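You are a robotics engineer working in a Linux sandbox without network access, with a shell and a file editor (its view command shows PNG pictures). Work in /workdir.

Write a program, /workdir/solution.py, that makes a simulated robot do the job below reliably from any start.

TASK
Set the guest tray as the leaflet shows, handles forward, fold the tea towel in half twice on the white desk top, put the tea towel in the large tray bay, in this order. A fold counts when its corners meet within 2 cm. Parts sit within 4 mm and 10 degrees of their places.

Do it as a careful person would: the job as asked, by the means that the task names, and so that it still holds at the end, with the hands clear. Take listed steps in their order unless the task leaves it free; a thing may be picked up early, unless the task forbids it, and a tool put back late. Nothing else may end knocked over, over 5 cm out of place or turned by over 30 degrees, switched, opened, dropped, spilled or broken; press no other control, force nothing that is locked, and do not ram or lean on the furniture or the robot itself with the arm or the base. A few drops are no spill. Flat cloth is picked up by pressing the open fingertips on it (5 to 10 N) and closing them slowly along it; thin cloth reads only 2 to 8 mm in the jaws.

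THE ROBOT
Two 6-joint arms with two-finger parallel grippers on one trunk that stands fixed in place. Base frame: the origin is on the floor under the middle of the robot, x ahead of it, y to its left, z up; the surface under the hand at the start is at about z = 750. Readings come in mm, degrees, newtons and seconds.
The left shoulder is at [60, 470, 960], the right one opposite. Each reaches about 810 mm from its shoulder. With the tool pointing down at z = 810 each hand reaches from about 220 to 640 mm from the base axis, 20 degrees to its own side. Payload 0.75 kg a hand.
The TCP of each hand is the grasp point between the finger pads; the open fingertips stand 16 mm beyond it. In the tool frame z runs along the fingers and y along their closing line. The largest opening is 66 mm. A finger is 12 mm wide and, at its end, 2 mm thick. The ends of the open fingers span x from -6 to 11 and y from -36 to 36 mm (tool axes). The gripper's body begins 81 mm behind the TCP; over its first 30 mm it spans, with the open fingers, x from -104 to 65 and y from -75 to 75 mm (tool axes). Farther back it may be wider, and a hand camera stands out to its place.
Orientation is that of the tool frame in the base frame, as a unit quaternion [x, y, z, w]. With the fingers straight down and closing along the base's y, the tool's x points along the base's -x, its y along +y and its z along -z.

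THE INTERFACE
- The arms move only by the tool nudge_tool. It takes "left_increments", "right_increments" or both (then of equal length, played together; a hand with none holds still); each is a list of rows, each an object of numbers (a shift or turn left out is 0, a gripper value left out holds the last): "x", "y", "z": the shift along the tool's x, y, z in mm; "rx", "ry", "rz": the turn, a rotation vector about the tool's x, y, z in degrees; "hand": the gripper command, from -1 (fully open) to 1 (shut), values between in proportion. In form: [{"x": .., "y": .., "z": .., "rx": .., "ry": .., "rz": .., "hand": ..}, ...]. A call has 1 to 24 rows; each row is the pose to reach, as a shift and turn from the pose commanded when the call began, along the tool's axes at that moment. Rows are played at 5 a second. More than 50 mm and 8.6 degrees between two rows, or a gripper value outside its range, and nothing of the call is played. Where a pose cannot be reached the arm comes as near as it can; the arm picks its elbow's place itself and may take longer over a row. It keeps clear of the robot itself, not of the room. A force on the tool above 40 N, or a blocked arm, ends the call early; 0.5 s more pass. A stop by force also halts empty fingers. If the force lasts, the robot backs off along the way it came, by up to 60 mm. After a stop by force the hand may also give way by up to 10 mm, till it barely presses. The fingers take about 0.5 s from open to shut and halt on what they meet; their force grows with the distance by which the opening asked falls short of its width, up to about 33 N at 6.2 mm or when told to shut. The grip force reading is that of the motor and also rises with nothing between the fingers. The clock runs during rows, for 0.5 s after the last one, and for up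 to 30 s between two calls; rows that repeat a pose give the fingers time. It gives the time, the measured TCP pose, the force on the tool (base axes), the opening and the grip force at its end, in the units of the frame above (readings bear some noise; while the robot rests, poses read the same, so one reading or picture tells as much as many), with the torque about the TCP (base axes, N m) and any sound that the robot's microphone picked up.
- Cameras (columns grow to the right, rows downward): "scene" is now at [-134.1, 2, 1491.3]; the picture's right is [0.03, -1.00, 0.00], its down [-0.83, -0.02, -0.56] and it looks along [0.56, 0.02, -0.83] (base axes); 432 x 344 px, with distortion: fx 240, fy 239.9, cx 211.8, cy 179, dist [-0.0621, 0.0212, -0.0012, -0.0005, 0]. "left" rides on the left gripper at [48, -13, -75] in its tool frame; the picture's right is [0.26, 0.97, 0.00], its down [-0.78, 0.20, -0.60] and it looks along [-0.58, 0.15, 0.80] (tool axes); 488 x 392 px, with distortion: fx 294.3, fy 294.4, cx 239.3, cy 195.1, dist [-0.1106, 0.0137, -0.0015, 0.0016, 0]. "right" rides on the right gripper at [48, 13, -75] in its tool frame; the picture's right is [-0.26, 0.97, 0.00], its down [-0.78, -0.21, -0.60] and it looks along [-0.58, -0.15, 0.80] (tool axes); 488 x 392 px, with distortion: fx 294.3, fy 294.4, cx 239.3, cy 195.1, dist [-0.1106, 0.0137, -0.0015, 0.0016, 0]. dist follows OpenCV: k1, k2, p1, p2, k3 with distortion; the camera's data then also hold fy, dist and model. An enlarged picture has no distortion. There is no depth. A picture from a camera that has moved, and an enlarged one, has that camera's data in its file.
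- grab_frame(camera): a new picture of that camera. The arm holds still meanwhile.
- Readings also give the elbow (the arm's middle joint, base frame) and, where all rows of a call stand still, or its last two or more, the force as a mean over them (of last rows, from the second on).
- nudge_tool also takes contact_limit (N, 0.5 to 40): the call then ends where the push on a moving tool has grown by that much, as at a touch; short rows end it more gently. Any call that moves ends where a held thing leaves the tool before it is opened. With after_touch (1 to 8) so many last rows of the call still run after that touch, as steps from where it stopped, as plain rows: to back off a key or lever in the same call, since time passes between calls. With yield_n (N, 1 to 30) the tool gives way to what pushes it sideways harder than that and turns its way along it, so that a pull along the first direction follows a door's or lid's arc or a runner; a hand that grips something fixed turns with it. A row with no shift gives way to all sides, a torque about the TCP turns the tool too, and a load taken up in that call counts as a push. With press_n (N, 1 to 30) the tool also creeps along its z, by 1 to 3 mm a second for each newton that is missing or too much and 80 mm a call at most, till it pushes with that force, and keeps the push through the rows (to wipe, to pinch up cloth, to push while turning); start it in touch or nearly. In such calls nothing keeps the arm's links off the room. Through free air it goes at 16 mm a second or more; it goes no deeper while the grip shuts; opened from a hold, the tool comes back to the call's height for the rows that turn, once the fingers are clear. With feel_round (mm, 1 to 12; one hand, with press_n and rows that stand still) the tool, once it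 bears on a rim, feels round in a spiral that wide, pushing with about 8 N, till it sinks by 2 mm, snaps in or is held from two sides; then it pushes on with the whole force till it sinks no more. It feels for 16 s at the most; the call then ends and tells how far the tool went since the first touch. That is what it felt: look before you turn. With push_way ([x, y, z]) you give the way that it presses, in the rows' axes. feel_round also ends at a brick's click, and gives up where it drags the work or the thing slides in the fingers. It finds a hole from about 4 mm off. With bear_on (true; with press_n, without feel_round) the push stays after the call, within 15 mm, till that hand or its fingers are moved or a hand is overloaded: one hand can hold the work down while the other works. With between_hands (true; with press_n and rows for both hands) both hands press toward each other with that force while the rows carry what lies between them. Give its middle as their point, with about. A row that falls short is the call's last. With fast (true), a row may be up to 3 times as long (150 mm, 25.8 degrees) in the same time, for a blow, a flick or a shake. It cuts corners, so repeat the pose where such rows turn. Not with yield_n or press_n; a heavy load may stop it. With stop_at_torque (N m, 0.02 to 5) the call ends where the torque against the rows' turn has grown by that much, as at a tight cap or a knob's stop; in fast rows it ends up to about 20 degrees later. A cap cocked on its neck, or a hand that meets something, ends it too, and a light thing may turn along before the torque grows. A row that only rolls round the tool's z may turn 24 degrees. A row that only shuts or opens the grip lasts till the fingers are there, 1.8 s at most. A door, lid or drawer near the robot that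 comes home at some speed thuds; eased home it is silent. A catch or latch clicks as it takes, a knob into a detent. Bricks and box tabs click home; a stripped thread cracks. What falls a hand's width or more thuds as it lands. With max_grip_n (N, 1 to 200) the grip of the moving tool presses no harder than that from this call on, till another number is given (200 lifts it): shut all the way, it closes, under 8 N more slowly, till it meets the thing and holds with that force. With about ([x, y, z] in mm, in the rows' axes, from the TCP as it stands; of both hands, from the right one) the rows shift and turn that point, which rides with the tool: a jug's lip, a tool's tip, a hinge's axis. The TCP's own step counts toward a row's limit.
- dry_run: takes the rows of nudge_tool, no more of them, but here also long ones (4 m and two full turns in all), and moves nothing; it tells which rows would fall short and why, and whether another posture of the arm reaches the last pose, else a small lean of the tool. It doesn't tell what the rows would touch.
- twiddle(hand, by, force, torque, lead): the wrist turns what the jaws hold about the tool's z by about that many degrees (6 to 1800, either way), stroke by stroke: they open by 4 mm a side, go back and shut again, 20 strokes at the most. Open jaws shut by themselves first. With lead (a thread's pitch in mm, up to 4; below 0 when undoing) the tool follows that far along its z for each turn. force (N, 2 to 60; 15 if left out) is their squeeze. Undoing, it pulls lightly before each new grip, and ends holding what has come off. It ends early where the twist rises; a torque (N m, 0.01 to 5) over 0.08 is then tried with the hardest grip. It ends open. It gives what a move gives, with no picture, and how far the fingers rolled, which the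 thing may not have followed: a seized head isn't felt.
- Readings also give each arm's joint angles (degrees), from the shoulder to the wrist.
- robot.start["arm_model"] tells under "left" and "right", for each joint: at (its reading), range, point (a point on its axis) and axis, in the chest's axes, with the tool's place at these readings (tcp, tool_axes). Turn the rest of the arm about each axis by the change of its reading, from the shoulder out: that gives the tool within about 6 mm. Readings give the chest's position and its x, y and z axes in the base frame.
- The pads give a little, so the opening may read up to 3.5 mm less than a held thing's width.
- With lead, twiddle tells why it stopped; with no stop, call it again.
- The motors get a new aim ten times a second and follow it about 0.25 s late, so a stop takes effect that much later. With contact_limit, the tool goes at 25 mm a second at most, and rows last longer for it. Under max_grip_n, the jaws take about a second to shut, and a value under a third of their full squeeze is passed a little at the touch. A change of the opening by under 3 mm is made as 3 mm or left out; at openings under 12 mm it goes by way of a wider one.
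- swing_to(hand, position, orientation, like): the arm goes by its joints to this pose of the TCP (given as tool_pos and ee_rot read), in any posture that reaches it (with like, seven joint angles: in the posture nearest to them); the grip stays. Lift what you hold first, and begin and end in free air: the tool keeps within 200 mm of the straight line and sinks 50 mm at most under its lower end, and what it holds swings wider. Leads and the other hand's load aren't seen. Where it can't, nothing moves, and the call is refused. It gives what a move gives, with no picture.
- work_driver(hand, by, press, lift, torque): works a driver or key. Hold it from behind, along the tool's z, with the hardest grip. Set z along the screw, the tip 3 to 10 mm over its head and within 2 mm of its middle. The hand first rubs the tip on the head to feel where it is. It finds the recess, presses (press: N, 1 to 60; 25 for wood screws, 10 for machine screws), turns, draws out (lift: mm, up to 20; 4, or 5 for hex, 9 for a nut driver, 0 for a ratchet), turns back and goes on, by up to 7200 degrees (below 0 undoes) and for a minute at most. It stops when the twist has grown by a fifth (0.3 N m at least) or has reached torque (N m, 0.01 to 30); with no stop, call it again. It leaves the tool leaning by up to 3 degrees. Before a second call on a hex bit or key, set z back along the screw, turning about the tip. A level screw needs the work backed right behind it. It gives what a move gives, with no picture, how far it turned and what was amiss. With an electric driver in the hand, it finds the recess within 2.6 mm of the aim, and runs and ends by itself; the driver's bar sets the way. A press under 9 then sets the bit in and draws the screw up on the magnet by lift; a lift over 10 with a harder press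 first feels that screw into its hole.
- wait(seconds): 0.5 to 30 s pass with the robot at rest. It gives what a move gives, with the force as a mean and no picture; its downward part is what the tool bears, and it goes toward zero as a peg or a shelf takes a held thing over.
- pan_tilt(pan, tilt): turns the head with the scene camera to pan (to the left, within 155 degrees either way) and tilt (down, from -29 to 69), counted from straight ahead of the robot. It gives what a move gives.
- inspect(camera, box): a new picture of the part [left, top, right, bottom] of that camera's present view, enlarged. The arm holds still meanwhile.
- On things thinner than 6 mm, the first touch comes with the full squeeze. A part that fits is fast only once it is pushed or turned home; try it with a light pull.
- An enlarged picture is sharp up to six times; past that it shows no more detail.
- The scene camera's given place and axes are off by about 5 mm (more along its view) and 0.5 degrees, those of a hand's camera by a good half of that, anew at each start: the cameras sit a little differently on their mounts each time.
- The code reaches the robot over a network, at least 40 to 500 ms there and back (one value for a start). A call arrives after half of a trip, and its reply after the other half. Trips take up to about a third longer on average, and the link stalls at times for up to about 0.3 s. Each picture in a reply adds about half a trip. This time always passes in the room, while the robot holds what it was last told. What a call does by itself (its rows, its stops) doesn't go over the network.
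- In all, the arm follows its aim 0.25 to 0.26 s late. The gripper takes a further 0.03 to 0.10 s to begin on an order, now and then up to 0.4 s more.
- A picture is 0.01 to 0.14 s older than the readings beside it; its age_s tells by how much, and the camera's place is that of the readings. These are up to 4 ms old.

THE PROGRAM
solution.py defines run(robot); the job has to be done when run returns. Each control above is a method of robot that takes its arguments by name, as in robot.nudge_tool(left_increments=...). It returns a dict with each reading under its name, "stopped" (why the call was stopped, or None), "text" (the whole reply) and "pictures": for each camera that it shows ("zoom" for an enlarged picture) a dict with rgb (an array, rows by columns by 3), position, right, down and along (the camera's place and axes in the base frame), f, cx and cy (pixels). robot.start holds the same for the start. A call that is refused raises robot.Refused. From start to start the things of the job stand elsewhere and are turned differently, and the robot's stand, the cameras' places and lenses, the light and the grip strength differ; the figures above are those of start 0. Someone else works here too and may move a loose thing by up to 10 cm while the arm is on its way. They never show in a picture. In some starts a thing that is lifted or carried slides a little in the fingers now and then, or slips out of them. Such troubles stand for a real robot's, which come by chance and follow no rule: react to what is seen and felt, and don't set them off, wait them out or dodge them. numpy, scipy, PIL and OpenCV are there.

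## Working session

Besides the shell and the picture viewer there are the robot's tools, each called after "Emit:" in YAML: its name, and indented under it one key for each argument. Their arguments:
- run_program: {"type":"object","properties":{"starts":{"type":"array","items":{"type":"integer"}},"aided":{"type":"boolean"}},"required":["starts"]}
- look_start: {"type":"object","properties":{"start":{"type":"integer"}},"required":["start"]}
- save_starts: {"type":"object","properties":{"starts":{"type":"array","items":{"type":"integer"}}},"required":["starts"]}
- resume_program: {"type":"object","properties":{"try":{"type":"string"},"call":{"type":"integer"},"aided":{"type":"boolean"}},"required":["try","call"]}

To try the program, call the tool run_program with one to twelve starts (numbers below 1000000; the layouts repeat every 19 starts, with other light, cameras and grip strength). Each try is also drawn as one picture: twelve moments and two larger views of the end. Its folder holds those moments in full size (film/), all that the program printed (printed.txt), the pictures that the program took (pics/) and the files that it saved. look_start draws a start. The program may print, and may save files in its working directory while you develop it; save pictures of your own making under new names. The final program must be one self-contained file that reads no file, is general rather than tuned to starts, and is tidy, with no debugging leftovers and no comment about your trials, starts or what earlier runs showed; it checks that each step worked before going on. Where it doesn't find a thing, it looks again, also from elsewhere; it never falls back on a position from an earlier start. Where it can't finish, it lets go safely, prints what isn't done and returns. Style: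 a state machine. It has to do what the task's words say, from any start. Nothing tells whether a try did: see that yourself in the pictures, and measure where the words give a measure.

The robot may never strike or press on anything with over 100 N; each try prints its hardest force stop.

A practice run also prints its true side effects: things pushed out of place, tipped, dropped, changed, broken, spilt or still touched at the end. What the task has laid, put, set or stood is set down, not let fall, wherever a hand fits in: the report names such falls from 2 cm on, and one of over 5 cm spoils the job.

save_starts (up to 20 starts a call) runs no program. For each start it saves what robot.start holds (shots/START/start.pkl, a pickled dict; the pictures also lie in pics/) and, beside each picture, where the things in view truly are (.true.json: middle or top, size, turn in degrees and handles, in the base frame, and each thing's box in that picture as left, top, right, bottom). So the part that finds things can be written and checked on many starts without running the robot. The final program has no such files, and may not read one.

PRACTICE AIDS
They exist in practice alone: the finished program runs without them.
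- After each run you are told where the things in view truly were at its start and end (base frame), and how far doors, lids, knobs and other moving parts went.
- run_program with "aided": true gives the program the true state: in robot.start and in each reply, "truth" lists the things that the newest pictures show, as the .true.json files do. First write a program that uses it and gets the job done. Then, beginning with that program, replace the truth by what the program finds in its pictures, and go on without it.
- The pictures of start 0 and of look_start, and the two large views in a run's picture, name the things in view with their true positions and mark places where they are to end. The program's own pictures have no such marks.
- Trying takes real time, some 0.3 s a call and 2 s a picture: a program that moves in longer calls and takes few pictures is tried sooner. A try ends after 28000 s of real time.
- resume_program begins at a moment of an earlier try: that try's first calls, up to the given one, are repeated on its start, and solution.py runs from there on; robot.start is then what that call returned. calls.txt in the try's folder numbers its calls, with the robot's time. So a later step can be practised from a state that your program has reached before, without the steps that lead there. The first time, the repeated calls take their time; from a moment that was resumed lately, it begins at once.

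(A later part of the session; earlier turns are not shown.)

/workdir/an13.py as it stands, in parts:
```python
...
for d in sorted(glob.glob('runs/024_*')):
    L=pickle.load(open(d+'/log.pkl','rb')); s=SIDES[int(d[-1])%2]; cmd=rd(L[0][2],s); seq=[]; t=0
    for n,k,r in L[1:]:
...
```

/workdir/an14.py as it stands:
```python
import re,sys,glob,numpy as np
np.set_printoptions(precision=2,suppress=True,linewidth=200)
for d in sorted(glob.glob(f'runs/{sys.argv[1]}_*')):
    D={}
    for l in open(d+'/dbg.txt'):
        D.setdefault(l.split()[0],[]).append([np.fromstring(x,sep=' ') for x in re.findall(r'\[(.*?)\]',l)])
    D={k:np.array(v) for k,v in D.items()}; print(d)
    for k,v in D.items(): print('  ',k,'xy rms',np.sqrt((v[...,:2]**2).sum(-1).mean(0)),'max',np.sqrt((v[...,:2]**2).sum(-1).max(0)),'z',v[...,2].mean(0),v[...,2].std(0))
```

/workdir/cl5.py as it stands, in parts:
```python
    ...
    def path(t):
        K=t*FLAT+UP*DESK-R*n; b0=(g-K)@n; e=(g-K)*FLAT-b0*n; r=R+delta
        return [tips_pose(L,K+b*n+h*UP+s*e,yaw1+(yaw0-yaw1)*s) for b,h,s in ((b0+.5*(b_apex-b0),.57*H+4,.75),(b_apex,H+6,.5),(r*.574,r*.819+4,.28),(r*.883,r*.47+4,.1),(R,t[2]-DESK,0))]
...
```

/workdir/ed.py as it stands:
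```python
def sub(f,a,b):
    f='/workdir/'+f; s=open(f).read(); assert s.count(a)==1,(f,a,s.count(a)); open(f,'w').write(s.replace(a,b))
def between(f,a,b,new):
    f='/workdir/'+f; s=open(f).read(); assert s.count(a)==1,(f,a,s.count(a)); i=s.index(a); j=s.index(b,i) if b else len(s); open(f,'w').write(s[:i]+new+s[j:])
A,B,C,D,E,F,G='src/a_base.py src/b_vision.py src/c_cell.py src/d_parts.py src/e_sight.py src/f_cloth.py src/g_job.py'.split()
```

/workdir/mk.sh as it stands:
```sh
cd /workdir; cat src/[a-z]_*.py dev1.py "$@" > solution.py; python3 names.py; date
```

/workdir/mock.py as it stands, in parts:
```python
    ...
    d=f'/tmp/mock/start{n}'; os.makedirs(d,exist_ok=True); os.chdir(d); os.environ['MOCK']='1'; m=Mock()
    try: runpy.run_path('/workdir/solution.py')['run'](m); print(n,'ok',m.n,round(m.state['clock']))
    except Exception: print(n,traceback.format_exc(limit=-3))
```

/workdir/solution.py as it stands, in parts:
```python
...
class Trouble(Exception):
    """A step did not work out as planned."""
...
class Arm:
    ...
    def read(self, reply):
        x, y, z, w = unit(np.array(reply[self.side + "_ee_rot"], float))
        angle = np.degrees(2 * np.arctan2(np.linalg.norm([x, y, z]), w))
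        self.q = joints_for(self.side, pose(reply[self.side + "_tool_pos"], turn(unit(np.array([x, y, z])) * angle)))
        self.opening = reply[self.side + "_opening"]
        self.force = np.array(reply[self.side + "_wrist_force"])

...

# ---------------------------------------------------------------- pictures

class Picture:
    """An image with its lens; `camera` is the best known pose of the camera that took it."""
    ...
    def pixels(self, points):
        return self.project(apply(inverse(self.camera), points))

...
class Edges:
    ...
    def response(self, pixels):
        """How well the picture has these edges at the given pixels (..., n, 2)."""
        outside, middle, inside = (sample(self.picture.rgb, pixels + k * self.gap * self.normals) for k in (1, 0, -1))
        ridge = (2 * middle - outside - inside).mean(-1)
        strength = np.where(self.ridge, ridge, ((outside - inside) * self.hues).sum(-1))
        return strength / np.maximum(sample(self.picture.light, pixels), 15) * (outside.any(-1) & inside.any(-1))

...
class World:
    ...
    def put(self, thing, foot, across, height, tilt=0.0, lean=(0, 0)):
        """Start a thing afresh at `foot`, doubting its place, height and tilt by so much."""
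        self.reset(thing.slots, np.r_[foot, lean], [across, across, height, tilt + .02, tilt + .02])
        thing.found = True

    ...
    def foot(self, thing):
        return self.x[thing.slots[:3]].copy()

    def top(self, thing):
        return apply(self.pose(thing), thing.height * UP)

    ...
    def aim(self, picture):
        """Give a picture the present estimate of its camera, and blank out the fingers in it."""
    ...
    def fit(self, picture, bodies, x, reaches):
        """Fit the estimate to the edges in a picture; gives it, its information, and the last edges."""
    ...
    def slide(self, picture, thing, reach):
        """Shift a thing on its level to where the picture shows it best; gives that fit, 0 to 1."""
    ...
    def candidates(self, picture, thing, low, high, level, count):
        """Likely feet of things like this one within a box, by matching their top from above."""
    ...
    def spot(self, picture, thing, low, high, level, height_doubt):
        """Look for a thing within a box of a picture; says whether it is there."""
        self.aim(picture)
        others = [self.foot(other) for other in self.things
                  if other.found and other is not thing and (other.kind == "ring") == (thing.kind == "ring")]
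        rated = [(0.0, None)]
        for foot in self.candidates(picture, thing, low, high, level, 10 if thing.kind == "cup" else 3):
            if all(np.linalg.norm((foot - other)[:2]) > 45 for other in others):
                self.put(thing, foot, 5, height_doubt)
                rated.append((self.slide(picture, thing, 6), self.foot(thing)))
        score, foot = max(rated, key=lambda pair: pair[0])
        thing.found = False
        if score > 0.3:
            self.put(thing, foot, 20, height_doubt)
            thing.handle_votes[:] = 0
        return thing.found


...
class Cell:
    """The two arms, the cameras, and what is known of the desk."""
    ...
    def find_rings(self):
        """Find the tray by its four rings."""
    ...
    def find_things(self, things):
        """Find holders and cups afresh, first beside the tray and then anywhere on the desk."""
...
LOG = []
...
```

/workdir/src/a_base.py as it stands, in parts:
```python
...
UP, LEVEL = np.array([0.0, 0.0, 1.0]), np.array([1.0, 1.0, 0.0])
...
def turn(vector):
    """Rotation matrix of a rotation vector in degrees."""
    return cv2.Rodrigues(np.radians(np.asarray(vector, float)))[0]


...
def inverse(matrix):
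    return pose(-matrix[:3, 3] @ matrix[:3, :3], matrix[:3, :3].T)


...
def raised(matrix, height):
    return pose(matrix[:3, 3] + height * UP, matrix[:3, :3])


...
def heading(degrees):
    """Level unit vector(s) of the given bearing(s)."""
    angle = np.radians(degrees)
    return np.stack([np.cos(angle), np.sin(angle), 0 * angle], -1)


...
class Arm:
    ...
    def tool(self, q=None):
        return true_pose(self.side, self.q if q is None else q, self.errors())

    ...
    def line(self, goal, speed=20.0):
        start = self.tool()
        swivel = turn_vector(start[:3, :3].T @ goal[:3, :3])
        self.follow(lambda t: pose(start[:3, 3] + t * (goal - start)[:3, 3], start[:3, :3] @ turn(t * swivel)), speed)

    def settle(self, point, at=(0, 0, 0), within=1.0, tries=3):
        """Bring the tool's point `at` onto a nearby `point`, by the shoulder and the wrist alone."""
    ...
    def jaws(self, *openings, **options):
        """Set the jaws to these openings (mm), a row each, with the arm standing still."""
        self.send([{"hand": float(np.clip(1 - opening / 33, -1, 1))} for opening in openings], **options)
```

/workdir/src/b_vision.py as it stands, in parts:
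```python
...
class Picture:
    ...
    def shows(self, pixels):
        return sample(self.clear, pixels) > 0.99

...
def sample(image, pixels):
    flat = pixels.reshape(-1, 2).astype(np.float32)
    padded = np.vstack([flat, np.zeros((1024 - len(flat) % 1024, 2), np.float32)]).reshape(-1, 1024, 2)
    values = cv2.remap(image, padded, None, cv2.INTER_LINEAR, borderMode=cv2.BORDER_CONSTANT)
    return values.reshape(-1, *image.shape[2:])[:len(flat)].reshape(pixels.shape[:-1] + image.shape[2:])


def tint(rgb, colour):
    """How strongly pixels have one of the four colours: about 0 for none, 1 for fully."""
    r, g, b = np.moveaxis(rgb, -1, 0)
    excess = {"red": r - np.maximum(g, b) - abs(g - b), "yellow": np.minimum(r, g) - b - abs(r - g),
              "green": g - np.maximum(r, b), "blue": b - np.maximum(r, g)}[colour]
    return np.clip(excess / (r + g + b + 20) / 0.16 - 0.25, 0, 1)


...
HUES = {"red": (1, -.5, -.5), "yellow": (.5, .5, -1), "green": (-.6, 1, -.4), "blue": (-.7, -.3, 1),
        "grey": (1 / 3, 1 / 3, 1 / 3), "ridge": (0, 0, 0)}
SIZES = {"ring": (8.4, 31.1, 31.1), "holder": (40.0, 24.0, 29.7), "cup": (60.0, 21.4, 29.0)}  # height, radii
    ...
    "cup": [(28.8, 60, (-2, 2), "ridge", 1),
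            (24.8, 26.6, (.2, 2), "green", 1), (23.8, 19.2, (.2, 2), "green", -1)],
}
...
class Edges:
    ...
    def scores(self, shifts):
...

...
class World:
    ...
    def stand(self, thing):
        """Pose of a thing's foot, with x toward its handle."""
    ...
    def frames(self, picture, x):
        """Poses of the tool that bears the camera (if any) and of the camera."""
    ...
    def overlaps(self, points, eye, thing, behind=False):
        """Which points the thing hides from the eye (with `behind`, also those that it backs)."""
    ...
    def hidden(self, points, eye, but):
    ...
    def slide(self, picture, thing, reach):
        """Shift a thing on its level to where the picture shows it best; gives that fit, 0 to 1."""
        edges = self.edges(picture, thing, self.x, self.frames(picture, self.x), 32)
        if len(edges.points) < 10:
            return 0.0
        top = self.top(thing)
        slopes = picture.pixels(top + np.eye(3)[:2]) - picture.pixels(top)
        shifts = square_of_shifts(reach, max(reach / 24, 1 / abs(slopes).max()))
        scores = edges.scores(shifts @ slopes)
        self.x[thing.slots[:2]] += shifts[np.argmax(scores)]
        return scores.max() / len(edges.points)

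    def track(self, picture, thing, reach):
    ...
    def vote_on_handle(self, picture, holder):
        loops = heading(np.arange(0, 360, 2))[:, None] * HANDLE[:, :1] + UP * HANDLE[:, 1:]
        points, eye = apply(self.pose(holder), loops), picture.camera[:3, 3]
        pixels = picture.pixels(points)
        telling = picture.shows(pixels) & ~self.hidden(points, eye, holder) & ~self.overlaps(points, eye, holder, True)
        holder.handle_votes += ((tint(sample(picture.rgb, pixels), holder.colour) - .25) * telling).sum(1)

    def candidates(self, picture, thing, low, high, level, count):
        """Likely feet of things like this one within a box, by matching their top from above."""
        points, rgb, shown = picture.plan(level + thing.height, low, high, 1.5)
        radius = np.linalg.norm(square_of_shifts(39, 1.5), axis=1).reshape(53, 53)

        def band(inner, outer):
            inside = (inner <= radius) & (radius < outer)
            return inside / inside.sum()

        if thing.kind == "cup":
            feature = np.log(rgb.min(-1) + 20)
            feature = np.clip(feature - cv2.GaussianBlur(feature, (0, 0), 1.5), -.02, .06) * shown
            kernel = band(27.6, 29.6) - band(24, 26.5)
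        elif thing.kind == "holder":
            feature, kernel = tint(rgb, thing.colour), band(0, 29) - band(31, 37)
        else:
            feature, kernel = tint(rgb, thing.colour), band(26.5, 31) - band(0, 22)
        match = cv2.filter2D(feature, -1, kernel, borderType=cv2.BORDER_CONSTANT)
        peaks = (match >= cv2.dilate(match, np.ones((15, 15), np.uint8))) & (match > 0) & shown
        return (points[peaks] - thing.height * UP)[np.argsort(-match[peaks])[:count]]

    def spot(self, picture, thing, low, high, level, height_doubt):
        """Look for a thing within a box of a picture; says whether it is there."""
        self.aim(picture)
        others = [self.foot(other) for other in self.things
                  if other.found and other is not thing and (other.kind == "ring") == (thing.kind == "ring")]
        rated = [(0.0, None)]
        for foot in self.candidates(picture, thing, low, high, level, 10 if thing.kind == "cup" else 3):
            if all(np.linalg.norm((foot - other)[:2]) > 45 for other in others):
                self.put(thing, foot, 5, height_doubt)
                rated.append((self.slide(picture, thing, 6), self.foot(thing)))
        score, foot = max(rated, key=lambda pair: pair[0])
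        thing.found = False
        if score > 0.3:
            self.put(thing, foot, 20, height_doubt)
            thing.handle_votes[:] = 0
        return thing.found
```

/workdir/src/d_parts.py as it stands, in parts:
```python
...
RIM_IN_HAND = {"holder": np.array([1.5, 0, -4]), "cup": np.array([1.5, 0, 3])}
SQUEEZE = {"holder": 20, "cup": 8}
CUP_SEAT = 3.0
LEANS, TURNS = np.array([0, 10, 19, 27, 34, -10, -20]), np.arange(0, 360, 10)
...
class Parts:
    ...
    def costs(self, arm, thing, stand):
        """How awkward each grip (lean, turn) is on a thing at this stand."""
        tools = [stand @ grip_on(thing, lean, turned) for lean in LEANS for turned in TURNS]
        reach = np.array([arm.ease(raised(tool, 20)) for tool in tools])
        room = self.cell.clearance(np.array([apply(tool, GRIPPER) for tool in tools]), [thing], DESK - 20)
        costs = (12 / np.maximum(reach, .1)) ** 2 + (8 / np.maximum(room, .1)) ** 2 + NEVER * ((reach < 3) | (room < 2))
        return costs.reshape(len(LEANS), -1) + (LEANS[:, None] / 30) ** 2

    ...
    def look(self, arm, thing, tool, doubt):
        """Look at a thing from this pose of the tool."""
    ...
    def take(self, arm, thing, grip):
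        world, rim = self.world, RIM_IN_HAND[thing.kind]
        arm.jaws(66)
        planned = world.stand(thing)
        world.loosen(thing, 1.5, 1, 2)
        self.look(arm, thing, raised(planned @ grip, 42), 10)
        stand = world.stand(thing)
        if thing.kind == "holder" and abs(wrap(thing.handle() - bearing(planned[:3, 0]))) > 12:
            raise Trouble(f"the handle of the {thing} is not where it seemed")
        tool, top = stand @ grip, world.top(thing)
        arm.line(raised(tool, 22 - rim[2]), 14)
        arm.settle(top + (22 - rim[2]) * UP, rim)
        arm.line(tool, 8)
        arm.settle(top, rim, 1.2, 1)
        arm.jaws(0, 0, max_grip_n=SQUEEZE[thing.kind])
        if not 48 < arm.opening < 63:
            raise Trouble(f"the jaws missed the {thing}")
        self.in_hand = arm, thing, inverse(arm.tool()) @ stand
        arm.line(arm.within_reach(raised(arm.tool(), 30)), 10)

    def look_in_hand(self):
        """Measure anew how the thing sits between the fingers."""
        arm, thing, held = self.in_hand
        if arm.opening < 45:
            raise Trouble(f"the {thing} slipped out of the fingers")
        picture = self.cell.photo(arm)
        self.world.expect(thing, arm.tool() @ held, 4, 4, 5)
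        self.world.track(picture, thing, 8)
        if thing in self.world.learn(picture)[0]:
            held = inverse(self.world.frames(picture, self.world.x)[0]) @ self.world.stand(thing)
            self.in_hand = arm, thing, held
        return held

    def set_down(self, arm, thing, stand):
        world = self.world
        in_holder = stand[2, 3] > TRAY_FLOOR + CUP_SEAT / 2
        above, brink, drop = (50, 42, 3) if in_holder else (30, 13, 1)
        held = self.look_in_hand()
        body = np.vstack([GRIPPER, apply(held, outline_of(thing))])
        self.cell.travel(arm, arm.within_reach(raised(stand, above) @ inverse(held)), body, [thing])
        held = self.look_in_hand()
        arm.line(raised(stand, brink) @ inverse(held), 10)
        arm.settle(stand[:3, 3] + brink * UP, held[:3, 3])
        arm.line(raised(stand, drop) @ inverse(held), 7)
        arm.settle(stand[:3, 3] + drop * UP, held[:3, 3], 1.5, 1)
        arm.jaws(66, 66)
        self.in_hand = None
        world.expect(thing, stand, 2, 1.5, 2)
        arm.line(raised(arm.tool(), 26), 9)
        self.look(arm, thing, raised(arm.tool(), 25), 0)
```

```bash
cd /workdir && python3 an14.py 025; python3 an11.py runs/025_start4 8 34 | cut -c1-150
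```

```text
runs/025_start0
   tail xy rms [1.41 1.29] max [2.48 2.34] z [-1.2  -0.87] [1.33 1.31]
   settle xy rms [2.01 0.89 0.85 0.61] max [3.31 1.44 1.84 1.05] z [-0.87 -0.03  0.37 -0.37] [1.31 1.02 0.82 1.34]
   down xy rms [1.05 1.1 ] max [2.   2.83] z [0.54 0.32] [1.21 1.3 ]
runs/025_start1
   tail xy rms [1.96 1.74] max [3.45 3.19] z [-0.59 -0.4 ] [1.56 1.53]
   settle xy rms [2.5  0.84 0.86 0.75] max [4.11 1.66 1.76 1.63] z [-0.4   0.17  0.08  0.23] [1.53 0.8  0.69 0.75]
   down xy rms [0.9  0.68] max [1.78 1.13] z [0.23 0.11] [1.42 0.93]
runs/025_start3
   tail xy rms [1.47 1.34] max [3.19 3.04] z [-0.44 -0.06] [0.89 0.79]
   settle xy rms [2.18 1.02 0.97 0.98] max [3.62 2.14 1.83 2.12] z [-0.06  0.18 -0.02  0.29] [0.79 0.82 1.37 0.83]
   down xy rms [0.93 0.69] max [1.31 1.29] z [ 0.09 -0.45] [1.43 0.97]
runs/025_start4
   tail xy rms [1.66 1.59] max [2.74 2.91] z [-0.4  -0.01] [0.96 1.05]
   settle xy rms [3.13 1.08 0.88 0.78] max [4.72 1.58 1.55 1.75] z [-0.01  0.02  0.08  0.26] [1.05 1.29 0.93 1.22]
   down xy rms [0.83 0.74] max [1.26 1.44] z [0.05 0.79] [1.71 1.54]
8 l 5 q [-42.  38.  58.] dcmd [ 0.11 -0.05  0.13 -1.15  0.23] dq [ 0.02 -0.06 -0.02 -1.22  0.23] q-cmd [-0.02  0.8  -0.46 -0.21  0.59] slack [0.3  0.8
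9 l 7 q [-42.  39.  59.] dcmd [ 0.02  1.39 -0.02 -0.07 -0.29] dq [-0.    1.47  0.23 -0.02 -0.46] q-cmd [-0.04  0.88 -0.21 -0.15  0.43] slack [0.3  0.8
10 l 4 q [-42.  39.  59.] dcmd [-0.   -0.14  0.11 -0.01 -0.19] dq [-0.03 -0.48  0.04  0.03 -0.18] q-cmd [-0.07  0.54 -0.28 -0.12  0.43] slack [0.3  0.
11 l 11 q [-59.  44.  43.] dcmd [-16.9    4.69 -14.93   0.15  29.16] dq [-16.97   5.54 -16.16   0.32  29.56] q-cmd [-0.13  1.4  -1.52  0.06  0.83] sla
13 l 7 q [-59.  43.  49.] dcmd [ 0.02 -0.18  5.08  0.04 -4.93] dq [ 0.01 -0.89  6.49  0.   -5.6 ] q-cmd [-0.14  0.69 -0.1   0.03  0.16] slack [0.3  0.
15 l 4 q [-59.  43.  49.] dcmd [-0.01 -0.21  0.29  0.5  -0.09] dq [-0.05  0.04 -0.17  0.64  0.04] q-cmd [-0.18  0.94 -0.56  0.17  0.29] slack [0.3  0.
16 l 4 q [-59.  43.  49.] dcmd [-0.02  0.04 -0.09  0.01  0.21] dq [ 0.03 -0.06  0.06  0.02  0.15] q-cmd [-0.13  0.84 -0.41  0.18  0.23] slack [0.3  0.
17 l 7 q [-59.  45.  49.] dcmd [ 0.01  1.48  0.07  0.02 -0.46] dq [ 0.02  1.61 -0.47 -0.07  0.1 ] q-cmd [-0.12  0.97 -0.95  0.09  0.79] slack [0.3  0.
18 l 15 q [-29.  20.  84.] dcmd [ 29.44 -24.62  34.5    0.16 -10.94] dq [ 29.71 -25.05  35.3   -0.43 -11.58] q-cmd [ 0.15  0.54 -0.15 -0.5   0.14] sla
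20 l 7 q [-29.  21.  87.] dcmd [-0.06  1.19  3.08  0.01 -4.27] dq [-0.2   1.16  3.12  0.26 -4.33] q-cmd [ 0.    0.51 -0.11 -0.25  0.08] slack [0.3  0.
22 l 5 q [-29.  21.  87.] dcmd [ 0.02  0.03 -0.01 -0.1   1.04] dq [-0.01 -0.08  0.13 -0.17  0.97] q-cmd [-0.02  0.4   0.03 -0.33  0.01] slack [0.3  0.
23 l 7 q [-29.  23.  87.] dcmd [-0.02  1.85  0.06  0.08 -0.6 ] dq [ 0.02  1.87  0.01  0.02 -0.68] q-cmd [ 0.02  0.42 -0.02 -0.38 -0.06] slack [0.3  0.
24 l 10 q [-36.  38.  54.] dcmd [ -6.8   14.29 -32.38  -2.83   5.85] dq [ -6.93  14.76 -33.12  -2.88   6.46] q-cmd [-0.12  0.89 -0.75 -0.43  0.55] sla
26 l 7 q [-36.  38.  58.] dcmd [ 0.08  0.43  4.15  0.07 -4.55] dq [ 0.32  0.34  4.39  0.37 -4.41] q-cmd [ 0.13  0.8  -0.52 -0.13  0.68] slack [0.3  0.
28 l 4 q [-36.  38.  58.] dcmd [ 0.1  -0.03  0.   -0.58 -0.31] dq [-0.01 -0.07 -0.01 -0.83 -0.54] q-cmd [ 0.02  0.77 -0.53 -0.38  0.45] slack [0.3  0.
29 l 4 q [-36.  38.  58.] dcmd [-0.01 -0.   -0.02  0.15  0.1 ] dq [ 0.02 -0.03  0.04 -0.   -0.  ] q-cmd [ 0.05  0.74 -0.47 -0.52  0.34] slack [0.3  0.
30 l 4 q [-36.  38.  58.] dcmd [0.01 0.1  0.02 0.06 0.04] dq [ 0.02  0.37 -0.22  0.49  0.41] q-cmd [ 0.06  1.01 -0.71 -0.1   0.71] slack [0.3  0.82 0.
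31 l 6 q [-36.  39.  58.] dcmd [ 0.02  1.52 -0.09 -0.22 -0.32] dq [-0.02  1.33  0.34 -0.46 -0.58] q-cmd [ 0.02  0.82 -0.28 -0.34  0.45] slack [0.3  0.
32 l 4 q [-36.  39.  59.] dcmd [-0.01 -0.04  0.17  0.08 -0.29] dq [-0.01 -0.07  0.11  0.13 -0.73] q-cmd [ 0.02  0.78 -0.33 -0.29  0.02] slack [0.3  0.
33 l 10 q [-45.  50.  34.] dcmd [ -9.27  10.11 -23.23  -0.69  -5.1 ] dq [ -9.39  10.87 -24.43  -0.62  -3.92] q-cmd [-0.1   1.54 -1.54 -0.22  1.2 ] sla
```

```bash
cd /workdir && cat > replay.py <<'E'
import pickle,os,sys,numpy as np,cv2
class Stop(BaseException): pass
class Refused(Exception): pass
def replay(d,upto,src=None):
    """Runs the run's own program on its logged replies; gives its globals and the Cell."""
    d=os.path.abspath(d); LOG=pickle.load(open(d+'/log.pkl','rb')); code=open(src or d+'/solution.py').read(); here=os.getcwd()
    t='/tmp/rp/'+os.path.basename(d); os.makedirs(t,exist_ok=True); os.chdir(t); G={}; exec(compile(code,'sol','exec'),G)
    class R:
        start=LOG[0][2]; i=0
        def __getattr__(s,n):
            def f(**k):
                if s.i>=upto or s.i+1>=len(LOG) or LOG[s.i+1][0]!=n: raise Stop
                s.i+=1; return LOG[s.i][2]
            return f
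    R.Refused=Refused; cells=[]; init=G['Cell'].__init__
    def hook(s,*a): init(s,*a); cells.append(s)
    G['Cell'].__init__=hook; r=R()
    try: G['main'](G['Rec'](r))
    except Stop: pass
    os.chdir(here); G['FULL']=LOG; G['AT']=r.i; return G,cells[0]
E
python3 - <<'E'
from replay import *
G,C=replay('runs/023_start11',6); W=C.world; globals().update({k:v for k,v in G.items() if not k.startswith('__') and k not in 'CW'})
for c in W.cups: print(c.found,W.foot(c))
pic=Picture('scene',G['FULL'][6][2]['pictures']['zoom']); W.aim(pic)
t=W.cups[3]
im=cv2.resize(G['FULL'][6][2]['pictures']['zoom']['rgb'][...,::-1],None,fx=2,fy=2)
for f in W.candidates(pic,t,(180,-600),(790,-100),753,10):
    W.put(t,f,5,3); s=W.slide(pic,t,6); print(f,round(s,2)); p=(pic.pixels(W.top(t))*2).astype(int); cv2.putText(im,'%.2f'%s,tuple(p),0,.5,(0,0,255),1)
cv2.imwrite('v/a.png',im); print(im.shape)
E
```

```text
True [ 452.5 -295.9  752.5]
True [ 324.4 -282.1  753. ]
True [ 350.3 -391.2  754.1]
False [ 502.9 -340.1  753. ]
[ 514.5 -241.5  753. ] 0.54
[ 324. -282.  753.] 0.0
[ 451.5 -295.5  753. ] 0.73
[ 358.5 -193.5  753. ] 0.45
[ 351.  -391.5  753. ] 0.3
[ 439.5 -195.   753. ] 0.51
[ 277.5 -192.   753. ] 0.28
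[ 703.5 -177.   753. ] 0.15
[ 703.5 -133.5  753. ] 0.17
[ 531. -363.  753.] 0.27
(686, 864, 3)
```

View /workdir/v/a.png

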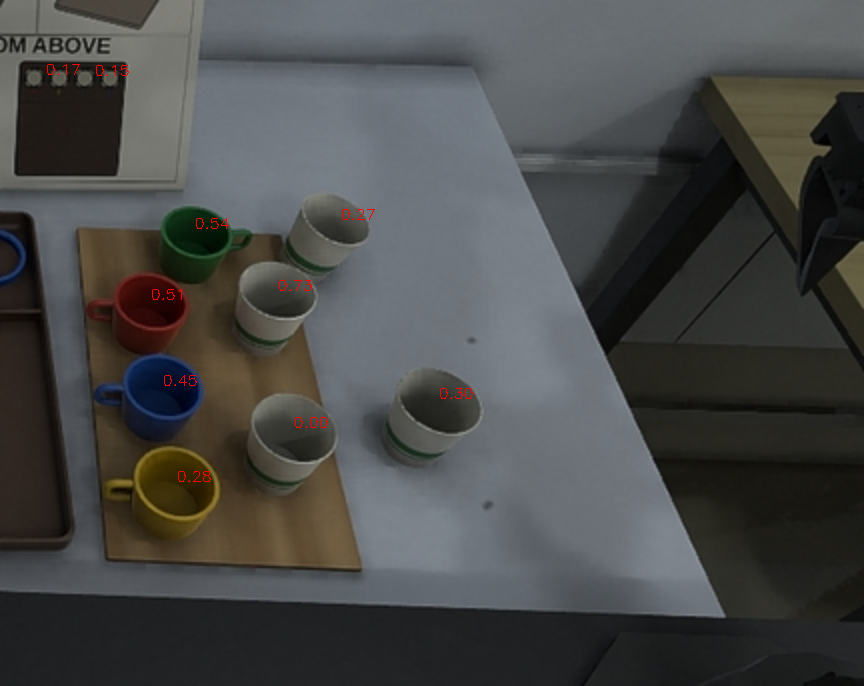

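```bash
cd /workdir && python3 - <<'E'
from ed import *
between(B,'        rated = [(0.0, None)]',None,'''        rated, tilt = [(0.0, None)], 0 if thing.kind == "ring" else 5
        for foot in self.candidates(picture, thing, low, high, level, 10 if thing.kind == "cup" else 3):
            if all(np.linalg.norm((foot - other)[:2]) > 45 for other in others):
                self.put(thing, foot, 8, height_doubt, tilt)
                self.slide(picture, thing, 6)
                x, _, edges = self.fit(picture, [thing], self.x, (5, 3, 2))
                if edges:
                    rated.append((np.mean(np.tanh(edges[0].response(edges[0].pixels) / .25)), x[thing.slots]))
        score, place = max(rated, key=lambda pair: pair[0])
        RATED.append((str(thing), [round(r[0],2) for r in rated[1:]], place))
        thing.found = False
        if score > 0.4:
            tilted = np.linalg.norm(place[3:]) > 4.5
            self.put(thing, place[:3], 20, height_doubt, tilt * tilted, place[3:] * tilted)
            thing.handle_votes[:] = 0
            self.slide(picture, thing, 3)
        return thing.found
''')
E
cat > off4.py <<'E'
import sys,pickle,glob
RATED=[]
exec(''.join(open(f).read() for f in sorted(glob.glob('src/[a-d]_*.py'))))
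np.set_printoptions(linewidth=200, suppress=True, precision=0)
for d in sys.argv[1:]:
    L=pickle.load(open(d+'/log.pkl','rb')); Z=[r for n,k,r in L if n=='inspect']; K=[k for n,k,r in L if n=='inspect']
    class R:
        start=L[0][2]; i=0
        def inspect(s,**k):
            j=np.argmin([abs(np.array(k['box'])-x['box']).sum() for x in K]); e=abs(np.array(k['box'])-K[j]['box']).max()
            if e>25: raise Trouble('no such picture')
            return Z[j]
    C=Cell(R()); W=C.world; RATED.clear()
    try: C.find_rings(); C.find_things(W.holders+W.cups)
    except Trouble as e: print('  ',e)
    print(d,*['%s%s%s'%(r[0][0]+r[0].split()[1][0],sorted(np.round(r[1],2).tolist())[::-1][:(1 if 'cup' not in r[0] or r is not RATED[-1] else 3)],'' if r[2] is None else '/%.0f'%np.linalg.norm(r[2][3:])) for r in RATED[4:]],[str(t) for t in W.things if not t.found])
E
python3 off4.py runs/023_start11 runs/023_start0 runs/007_* runs/008_* runs/009_*; grep -l find_things runs/01[0-6]*/solution.py | head -0
```

```text
runs/023_start11 rr[0.94]/0 yr[0.94]/0 gr[0.88]/0 br[0.98]/0 rh[0.88]/2 yh[0.89]/2 gh[0.82]/1 bh[0.94]/1 wc[0.66]/1 wc[0.58]/2 wc[0.51]/3 wc[0.18]/1 wc[0.13]/1 wc[0.57, 0.48, 0.21]/4 []
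runs/023_start0 rr[0.92]/0 yr[0.92]/0 gr[0.87]/0 br[0.97]/0 rh[0.84]/1 yh[0.87]/1 gh[0.73]/1 bh[0.92]/0 wc[0.56]/1 wc[0.52]/2 wc[0.46]/2 wc[0.46, 0.15, 0.15]/2 []
   no such picture
runs/007_start0 ['red ring', 'yellow ring', 'green ring', 'blue ring', 'red holder', 'yellow holder', 'green holder', 'blue holder', 'white cup', 'white cup', 'white cup', 'white cup']
runs/007_start1 rr[0.92]/0 yr[0.93]/0 gr[0.86]/0 br[0.97]/0 rh[0.77]/1 yh[0.79]/1 gh[0.68]/1 bh[0.92]/1 wc[0.65]/1 wc[0.56]/1 wc[0.54]/2 wc[0.53, 0.14, 0.12]/2 []
   no such picture
runs/007_start2 ['red ring', 'yellow ring', 'green ring', 'blue ring', 'red holder', 'yellow holder', 'green holder', 'blue holder', 'white cup', 'white cup', 'white cup', 'white cup']
   no such picture
runs/007_start3 ['red ring', 'yellow ring', 'green ring', 'blue ring', 'red holder', 'yellow holder', 'green holder', 'blue holder', 'white cup', 'white cup', 'white cup', 'white cup']
   no such picture
runs/007_start4 ['red ring', 'yellow ring', 'green ring', 'blue ring', 'red holder', 'yellow holder', 'green holder', 'blue holder', 'white cup', 'white cup', 'white cup', 'white cup']
runs/007_start5 rr[0.92]/0 yr[0.93]/0 gr[0.87]/0 br[0.97]/0 rh[0.86]/2 yh[0.88]/1 gh[0.84]/1 bh[0.72]/2 wc[0.64]/2 wc[0.59]/2 wc[0.53]/3 wc[0.48, 0.18, 0.11]/3 []
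   no such picture
runs/007_start6 ['red ring', 'yellow ring', 'green ring', 'blue ring', 'red holder', 'yellow holder', 'green holder', 'blue holder', 'white cup', 'white cup', 'white cup', 'white cup']
   no such picture
runs/007_start7 ['red ring', 'yellow ring', 'green ring', 'blue ring', 'red holder', 'yellow holder', 'green holder', 'blue holder', 'white cup', 'white cup', 'white cup', 'white cup']
runs/007_start8 rr[0.91]/0 yr[0.93]/0 gr[0.85]/0 br[0.96]/0 rh[0.81]/1 yh[0.87]/1 gh[0.79]/1 bh[0.89]/1 wc[0.57]/2 wc[0.56]/1 wc[0.52]/2 wc[0.46, 0.2, 0.17]/2 []
   no such picture
runs/007_start9 ['red ring', 'yellow ring', 'green ring', 'blue ring', 'red holder', 'yellow holder', 'green holder', 'blue holder', 'white cup', 'white cup', 'white cup', 'white cup']
runs/008_start1 rr[0.93]/0 yr[0.93]/0 gr[0.87]/0 br[0.97]/0 rh[0.77]/1 yh[0.76]/1 gh[0.66]/1 bh[0.92]/1 wc[0.63]/1 wc[0.54]/1 wc[0.53]/3 wc[0.51, 0.16, 0.15]/2 []
runs/008_start2 rr[0.93]/0 yr[0.93]/0 gr[0.87]/0 br[0.97]/0 rh[0.82]/2 yh[0.87]/2 gh[0.66]/1 bh[0.93]/1 wc[0.57]/2 wc[0.53]/1 wc[0.49]/3 wc[0.43, 0.14, 0.14]/2 []
runs/008_start7 rr[0.93]/0 yr[0.94]/0 gr[0.86]/0 br[0.97]/0 rh[0.81]/1 yh[0.86]/2 gh[0.56]/0 bh[0.88]/1 wc[0.56]/1 wc[0.55]/1 wc[0.44]/3 wc[0.44, 0.15, 0.14]/3 []
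   no such picture
runs/009_start13 rr[0.92]/0 yr[0.91]/0 gr[0.87]/0 br[0.97]/0 ['red holder', 'yellow holder', 'green holder', 'blue holder', 'white cup', 'white cup', 'white cup', 'white cup']
   no such picture
runs/009_start17 rr[0.92]/0 yr[0.93]/0 gr[0.86]/0 br[0.97]/0 ['red holder', 'yellow holder', 'green holder', 'blue holder', 'white cup', 'white cup', 'white cup', 'white cup']
   no such picture
runs/009_start2 rr[0.93]/0 yr[0.94]/0 gr[0.88]/0 br[0.97]/0 ['red holder', 'yellow holder', 'green holder', 'blue holder', 'white cup', 'white cup', 'white cup', 'white cup']
   no such picture
runs/009_start3 rr[0.92]/0 yr[0.92]/0 gr[0.88]/0 br[0.97]/0 ['red holder', 'yellow holder', 'green holder', 'blue holder', 'white cup', 'white cup', 'white cup', 'white cup']
   no such picture
runs/009_start4 rr[0.93]/0 yr[0.93]/0 gr[0.87]/0 br[0.97]/0 ['red holder', 'yellow holder', 'green holder', 'blue holder', 'white cup', 'white cup', 'white cup', 'white cup']
```

```bash
cd /workdir && python3 - <<'E'
from ed import *
between(B,'        rated, tilt = [(0.0, None)]',None,'''        feet = [foot for foot in self.candidates(picture, thing, low, high, level, 10 if thing.kind == "cup" else 3)
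                if all(np.linalg.norm((foot - other)[:2]) > 45 for other in others)]
        for leans in (np.zeros((1, 3)), 10 * heading(np.arange(0, 360, 45)))[:1 if thing.kind == "ring" else 2]:
            rated = [(0.0, None)]
            for foot, lean in ((foot, lean) for foot in feet for lean in leans):
                self.put(thing, foot + thing.height * (UP - turn(lean)[:, 2]), 8, height_doubt, 0, lean[:2])
                rated.append((self.slide(picture, thing, 6), self.x[thing.slots]))
            score, place = max(rated, key=lambda pair: pair[0])
            RATED.append((str(thing), [round(r[0],2) for r in rated[1:]], place))
            if score > 0.34:
                self.put(thing, place[:3], 20, height_doubt, 4 * leans.any(), place[3:])
                thing.handle_votes[:] = 0
                return True
        thing.found = False
        return False
''')
E
python3 off4.py runs/023_start11 runs/023_start0 runs/007_start[158] runs/008_*
```

```text
runs/023_start11 rr[0.94]/0 yr[0.94]/0 gr[0.88]/0 br[0.98]/0 rh[0.84]/0 yh[0.88]/0 gh[0.78]/0 bh[0.92]/0 wc[0.66]/0 wc[0.56]/0 wc[0.45]/0 wc[0.2]/0 wc[0.23]/10 wc[0.14]/0 wc[0.19]/10 wc[0.46, 0.24, 0.2]/0 []
runs/023_start0 rr[0.92]/0 yr[0.92]/0 gr[0.86]/0 br[0.97]/0 rh[0.83]/0 yh[0.86]/0 gh[0.74]/0 bh[0.9]/0 wc[0.53]/0 wc[0.49]/0 wc[0.42]/0 wc[0.4, 0.17, 0.14]/0 []
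runs/007_start1 rr[0.91]/0 yr[0.93]/0 gr[0.84]/0 br[0.97]/0 rh[0.76]/0 yh[0.79]/0 gh[0.67]/0 bh[0.91]/0 wc[0.65]/0 wc[0.55]/0 wc[0.51]/0 wc[0.48, 0.16, 0.15]/0 []
runs/007_start5 rr[0.91]/0 yr[0.92]/0 gr[0.85]/0 br[0.97]/0 rh[0.84]/0 yh[0.87]/0 gh[0.81]/0 bh[0.72]/0 wc[0.63]/0 wc[0.53]/0 wc[0.44]/0 wc[0.39, 0.14, 0.13]/0 []
runs/007_start8 rr[0.92]/0 yr[0.92]/0 gr[0.84]/0 br[0.96]/0 rh[0.81]/0 yh[0.86]/0 gh[0.78]/0 bh[0.9]/0 wc[0.5]/0 wc[0.49]/0 wc[0.45]/0 wc[0.4, 0.16, 0.15]/0 []
runs/008_start1 rr[0.92]/0 yr[0.93]/0 gr[0.85]/0 br[0.97]/0 rh[0.76]/0 yh[0.78]/0 gh[0.64]/0 bh[0.9]/0 wc[0.63]/0 wc[0.53]/0 wc[0.5]/0 wc[0.48, 0.2, 0.11]/0 []
runs/008_start2 rr[0.93]/0 yr[0.93]/0 gr[0.87]/0 br[0.97]/0 rh[0.78]/0 yh[0.86]/0 gh[0.67]/0 bh[0.92]/0 wc[0.56]/0 wc[0.52]/0 wc[0.38]/0 wc[0.38, 0.18, 0.12]/0 []
runs/008_start7 rr[0.93]/0 yr[0.94]/0 gr[0.86]/0 br[0.97]/0 rh[0.79]/0 yh[0.83]/0 gh[0.59]/0 bh[0.87]/0 wc[0.55]/0 wc[0.54]/0 wc[0.39]/0 wc[0.36, 0.18, 0.11]/0 []
```

```bash
cd /workdir && cat > off5.py <<'E'
import sys; sys.argv=['x','runs/023_start11']
exec(open('off4.py').read())
for r in RATED[-6:]: print(r[0],r[2])
print([W.x[c.slots] for c in W.cups])
pic=Picture('scene',L[6][2]['pictures']['zoom']); W.aim(pic); k=5
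im=cv2.resize(L[6][2]['pictures']['zoom']['rgb'][...,::-1],None,fx=k,fy=k,interpolation=cv2.INTER_CUBIC)
for t in W.cups:
    e=W.edges(pic,t,W.x,W.frames(pic,W.x)); r=e.response(e.pixels)
    for p,v in zip(e.pixels,r): cv2.circle(im,tuple(((p+.5)*k).astype(int)),2,(0,int(np.clip(v*1000,0,255)),255-int(np.clip(v*1000,0,255))),-1)
cv2.imwrite('v/a.png',im[400:1300,400:1300])
E
python3 off5.py
```

```text
runs/023_start11 rr[0.94]/0 yr[0.94]/0 gr[0.88]/0 br[0.98]/0 rh[0.84]/0 yh[0.88]/0 gh[0.78]/0 bh[0.92]/0 wc[0.66]/0 wc[0.56]/0 wc[0.45]/0 wc[0.2]/0 wc[0.23]/10 wc[0.14]/0 wc[0.19]/10 wc[0.46, 0.24, 0.2]/0 []
white cup [ 354. -395.  753.    0.    0.]
white cup [ 503. -340.  753.    0.    0.]
white cup [ 517. -342.  754.   -0.  -10.]
white cup [ 499. -337.  753.    0.    0.]
white cup [ 515. -339.  754.   -0.  -10.]
white cup [484. -70. 753.   0.   0.]
[array([ 453., -296.,  753.,   -0.,    0.]), array([ 324., -282.,  753.,   -0.,    0.]), array([ 350., -391.,  754.,   -0.,   -0.]), array([485., -69., 752.,   0.,   0.])]
```

View /workdir/v/a.png

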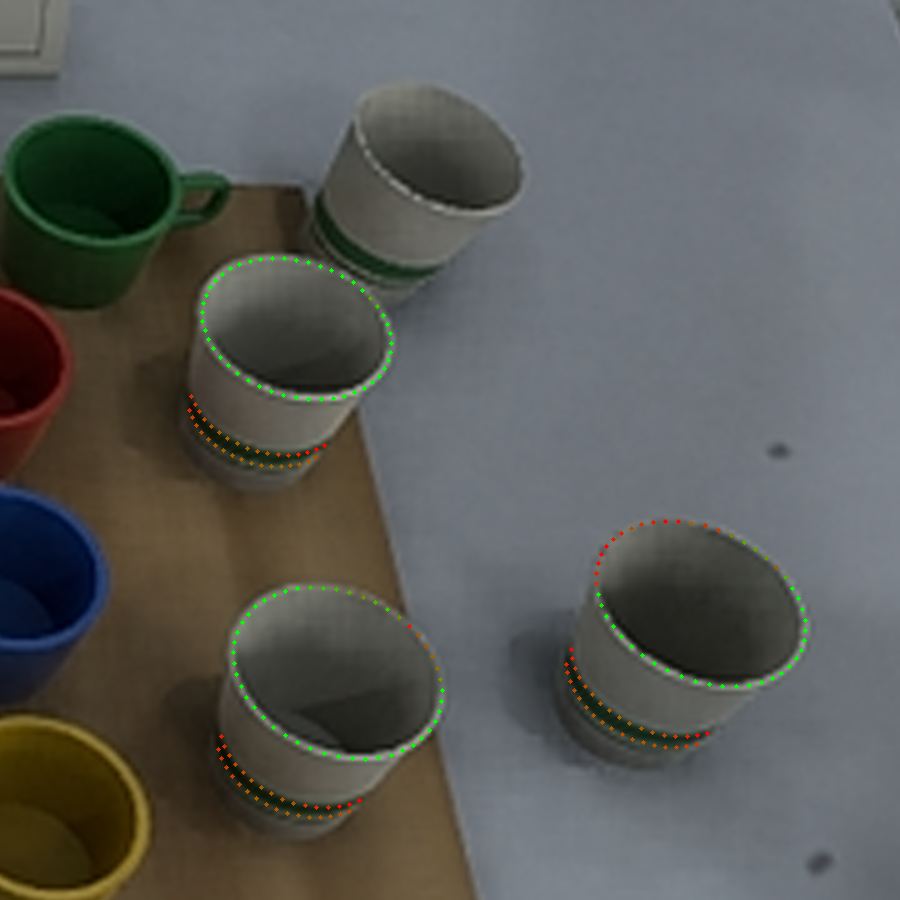

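```bash
cd /workdir && python3 - <<'E'
from ed import *
sub(B,'''"grey": (1 / 3, 1 / 3, 1 / 3), "ridge"''','''"grey": (1 / 3, 1 / 3, 1 / 3), "band": (-.7, .4, -.4), "ridge"''')
sub(B,'''(24.8, 26.6, (.2, 2), "green", 1), (23.8, 19.2, (.2, 2), "green", -1)''','''(24.8, 26.6, (.2, 2), "band", 1), (23.8, 19.2, (.2, 2), "band", -1)''')
sub(B,'''        scores = edges.scores(shifts @ slopes)
        self.x[thing.slots[:2]] += shifts[np.argmax(scores)]
        return scores.max() / len(edges.points)
''','''        best = shifts[np.argmax(edges.scores(shifts @ slopes))]
        self.x[thing.slots[:2]] += best
        fits = np.tanh(edges.response(edges.pixels + best @ slopes) / .25)
        return min(fits[kind].mean() for kind in (edges.ridge, ~edges.ridge) if kind.any())
''')
sub(B,'if score > 0.34:','if score > 0.25:')
E
python3 off4.py runs/023_start11 runs/023_start0 runs/007_start[158] runs/008_*; python3 off5.py | tail -3
```

```text
runs/023_start11 rr[0.94]/0 yr[0.94]/0 gr[0.88]/0 br[0.98]/0 rh[0.84]/0 yh[0.88]/0 gh[0.78]/0 bh[0.92]/0 wc[0.77]/0 wc[0.74]/0 wc[0.58]/0 wc[-0.01] wc[0.15]/10 wc[0.0]/0 wc[0.14]/10 wc[0.16]/0 wc[0.57, 0.29, 0.23]/10 []
runs/023_start0 rr[0.92]/0 yr[0.92]/0 gr[0.86]/0 br[0.97]/0 rh[0.83]/0 yh[0.86]/0 gh[0.74]/0 bh[0.9]/0 wc[0.68]/0 wc[0.66]/0 wc[0.56]/0 wc[0.51, 0.01, -0.01]/0 []
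runs/007_start1 rr[0.91]/0 yr[0.93]/0 gr[0.84]/0 br[0.97]/0 rh[0.76]/0 yh[0.79]/0 gh[0.67]/0 bh[0.91]/0 wc[0.75]/0 wc[0.73]/0 wc[0.66]/0 wc[0.62, 0.01, -0.01]/0 []
runs/007_start5 rr[0.91]/0 yr[0.92]/0 gr[0.85]/0 br[0.97]/0 rh[0.84]/0 yh[0.87]/0 gh[0.81]/0 bh[0.72]/0 wc[0.8]/0 wc[0.68]/0 wc[0.55]/0 wc[0.44, 0.02, -0.02]/0 []
runs/007_start8 rr[0.92]/0 yr[0.92]/0 gr[0.84]/0 br[0.96]/0 rh[0.81]/0 yh[0.86]/0 gh[0.78]/0 bh[0.9]/0 wc[0.67]/0 wc[0.67]/0 wc[0.58]/0 wc[0.5, -0.0, 0.0]/0 []
runs/008_start1 rr[0.92]/0 yr[0.93]/0 gr[0.85]/0 br[0.97]/0 rh[0.76]/0 yh[0.78]/0 gh[0.64]/0 bh[0.9]/0 wc[0.73]/0 wc[0.69]/0 wc[0.65]/0 wc[0.64, 0.02, 0.0]/0 []
runs/008_start2 rr[0.93]/0 yr[0.93]/0 gr[0.87]/0 br[0.97]/0 rh[0.78]/0 yh[0.86]/0 gh[0.67]/0 bh[0.92]/0 wc[0.73]/0 wc[0.65]/0 wc[0.48]/0 wc[0.45, -0.0, 0.0]/0 []
runs/008_start7 rr[0.93]/0 yr[0.94]/0 gr[0.86]/0 br[0.97]/0 rh[0.79]/0 yh[0.83]/0 gh[0.59]/0 bh[0.87]/0 wc[0.7]/0 wc[0.69]/0 wc[0.51]/0 wc[0.45, -0.02, -0.02]/0 []
white cup [484. -69. 753.   0.   0.]
white cup [ 531. -349.  754.   10.    0.]
[array([ 452., -296.,  752.,   -0.,   -0.]), array([ 324., -282.,  753.,   -0.,   -0.]), array([ 350., -391.,  754.,   -0.,   -0.]), array([ 531., -348.,  755.,   10.,   -2.])]
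```

```bash
cd /workdir && python3 - <<'E'
from ed import *
sub(B,'if score > 0.25:','if score > 0.3:')
sub(B,'rated.append((self.slide(picture, thing, 6), self.x[thing.slots]))','rated.append((self.slide(picture, thing, 6 + np.linalg.norm(lean)), self.x[thing.slots]))')
E
python3 off4.py runs/023_start11 
python3 - <<'E'
from ed import *
sub(B,'''            RATED.append((str(thing), [round(r[0],2) for r in rated[1:]], place))
''','')
between(B,'        telling = picture.shows(pixels)','    def candidates','''        telling = picture.shows(pixels) & ~self.hidden(points, eye, holder)
        for same_colour in (holder, self.rings[self.holders.index(holder)]):
            telling &= ~self.overlaps(points, eye, same_colour, True)
        votes = ((tint(sample(picture.rgb, pixels), holder.colour) - .25) * telling).sum(1)
        if telling[(np.argmax(votes) + np.arange(-6, 7)) % 180].any(1).all():
            holder.handle_votes += votes

''')
sub(D,'SQUEEZE = {"holder": 20, "cup": 8}','SQUEEZE = {"holder": 20, "cup": 4.5}')
sub(D,'''        arm.line(tool, 8)
        arm.settle(top, rim, 1.2, 1)
        arm.jaws(0, 0, max_grip_n=SQUEEZE[thing.kind])
        if not 48 < arm.opening < 63:''','''        arm.settle(top, rim, 1.8, 2)
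        arm.jaws(0, 0, max_grip_n=SQUEEZE[thing.kind])
        if not 35 < arm.opening < 63:''')
sub(D,'if arm.opening < 45:','if arm.opening < 30:')
sub(D,'''        arm.line(raised(stand, drop) @ inverse(held), 7)
        arm.settle(stand[:3, 3] + drop * UP, held[:3, 3], 1.5, 1)
''','''        if in_holder:
            arm.line(raised(stand, 20) @ inverse(held), 8)
        arm.settle(stand[:3, 3] + drop * UP, held[:3, 3], 1.8, 2)
''')
sub(D,'''        arm.line(raised(arm.tool(), 26), 9)
        self.look(arm, thing, raised(arm.tool(), 25), 0)''','''        arm.settle(arm.tool()[:3, 3] + 24 * UP, tries=1)
        self.look(arm, thing, raised(arm.tool(), 70), 0)''')
sub(D,'''        return costs.reshape(len(LEANS), -1) + (LEANS[:, None] / 30) ** 2''','''        return costs.reshape(len(LEANS), -1) + (LEANS[:, None] / 25) ** 2 + (LEANS[:, None] < 0)''')
E
sh mk.sh p1.py
```

```text
runs/023_start11 rr[0.94]/0 yr[0.94]/0 gr[0.88]/0 br[0.98]/0 rh[0.84]/0 yh[0.88]/0 gh[0.78]/0 bh[0.92]/0 wc[0.77]/0 wc[0.74]/0 wc[0.58]/0 wc[-0.01] wc[0.25]/10 wc[0.0]/0 wc[0.26]/10 wc[0.16]/0 wc[0.55, 0.36, 0.23]/10 []
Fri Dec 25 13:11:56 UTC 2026
```

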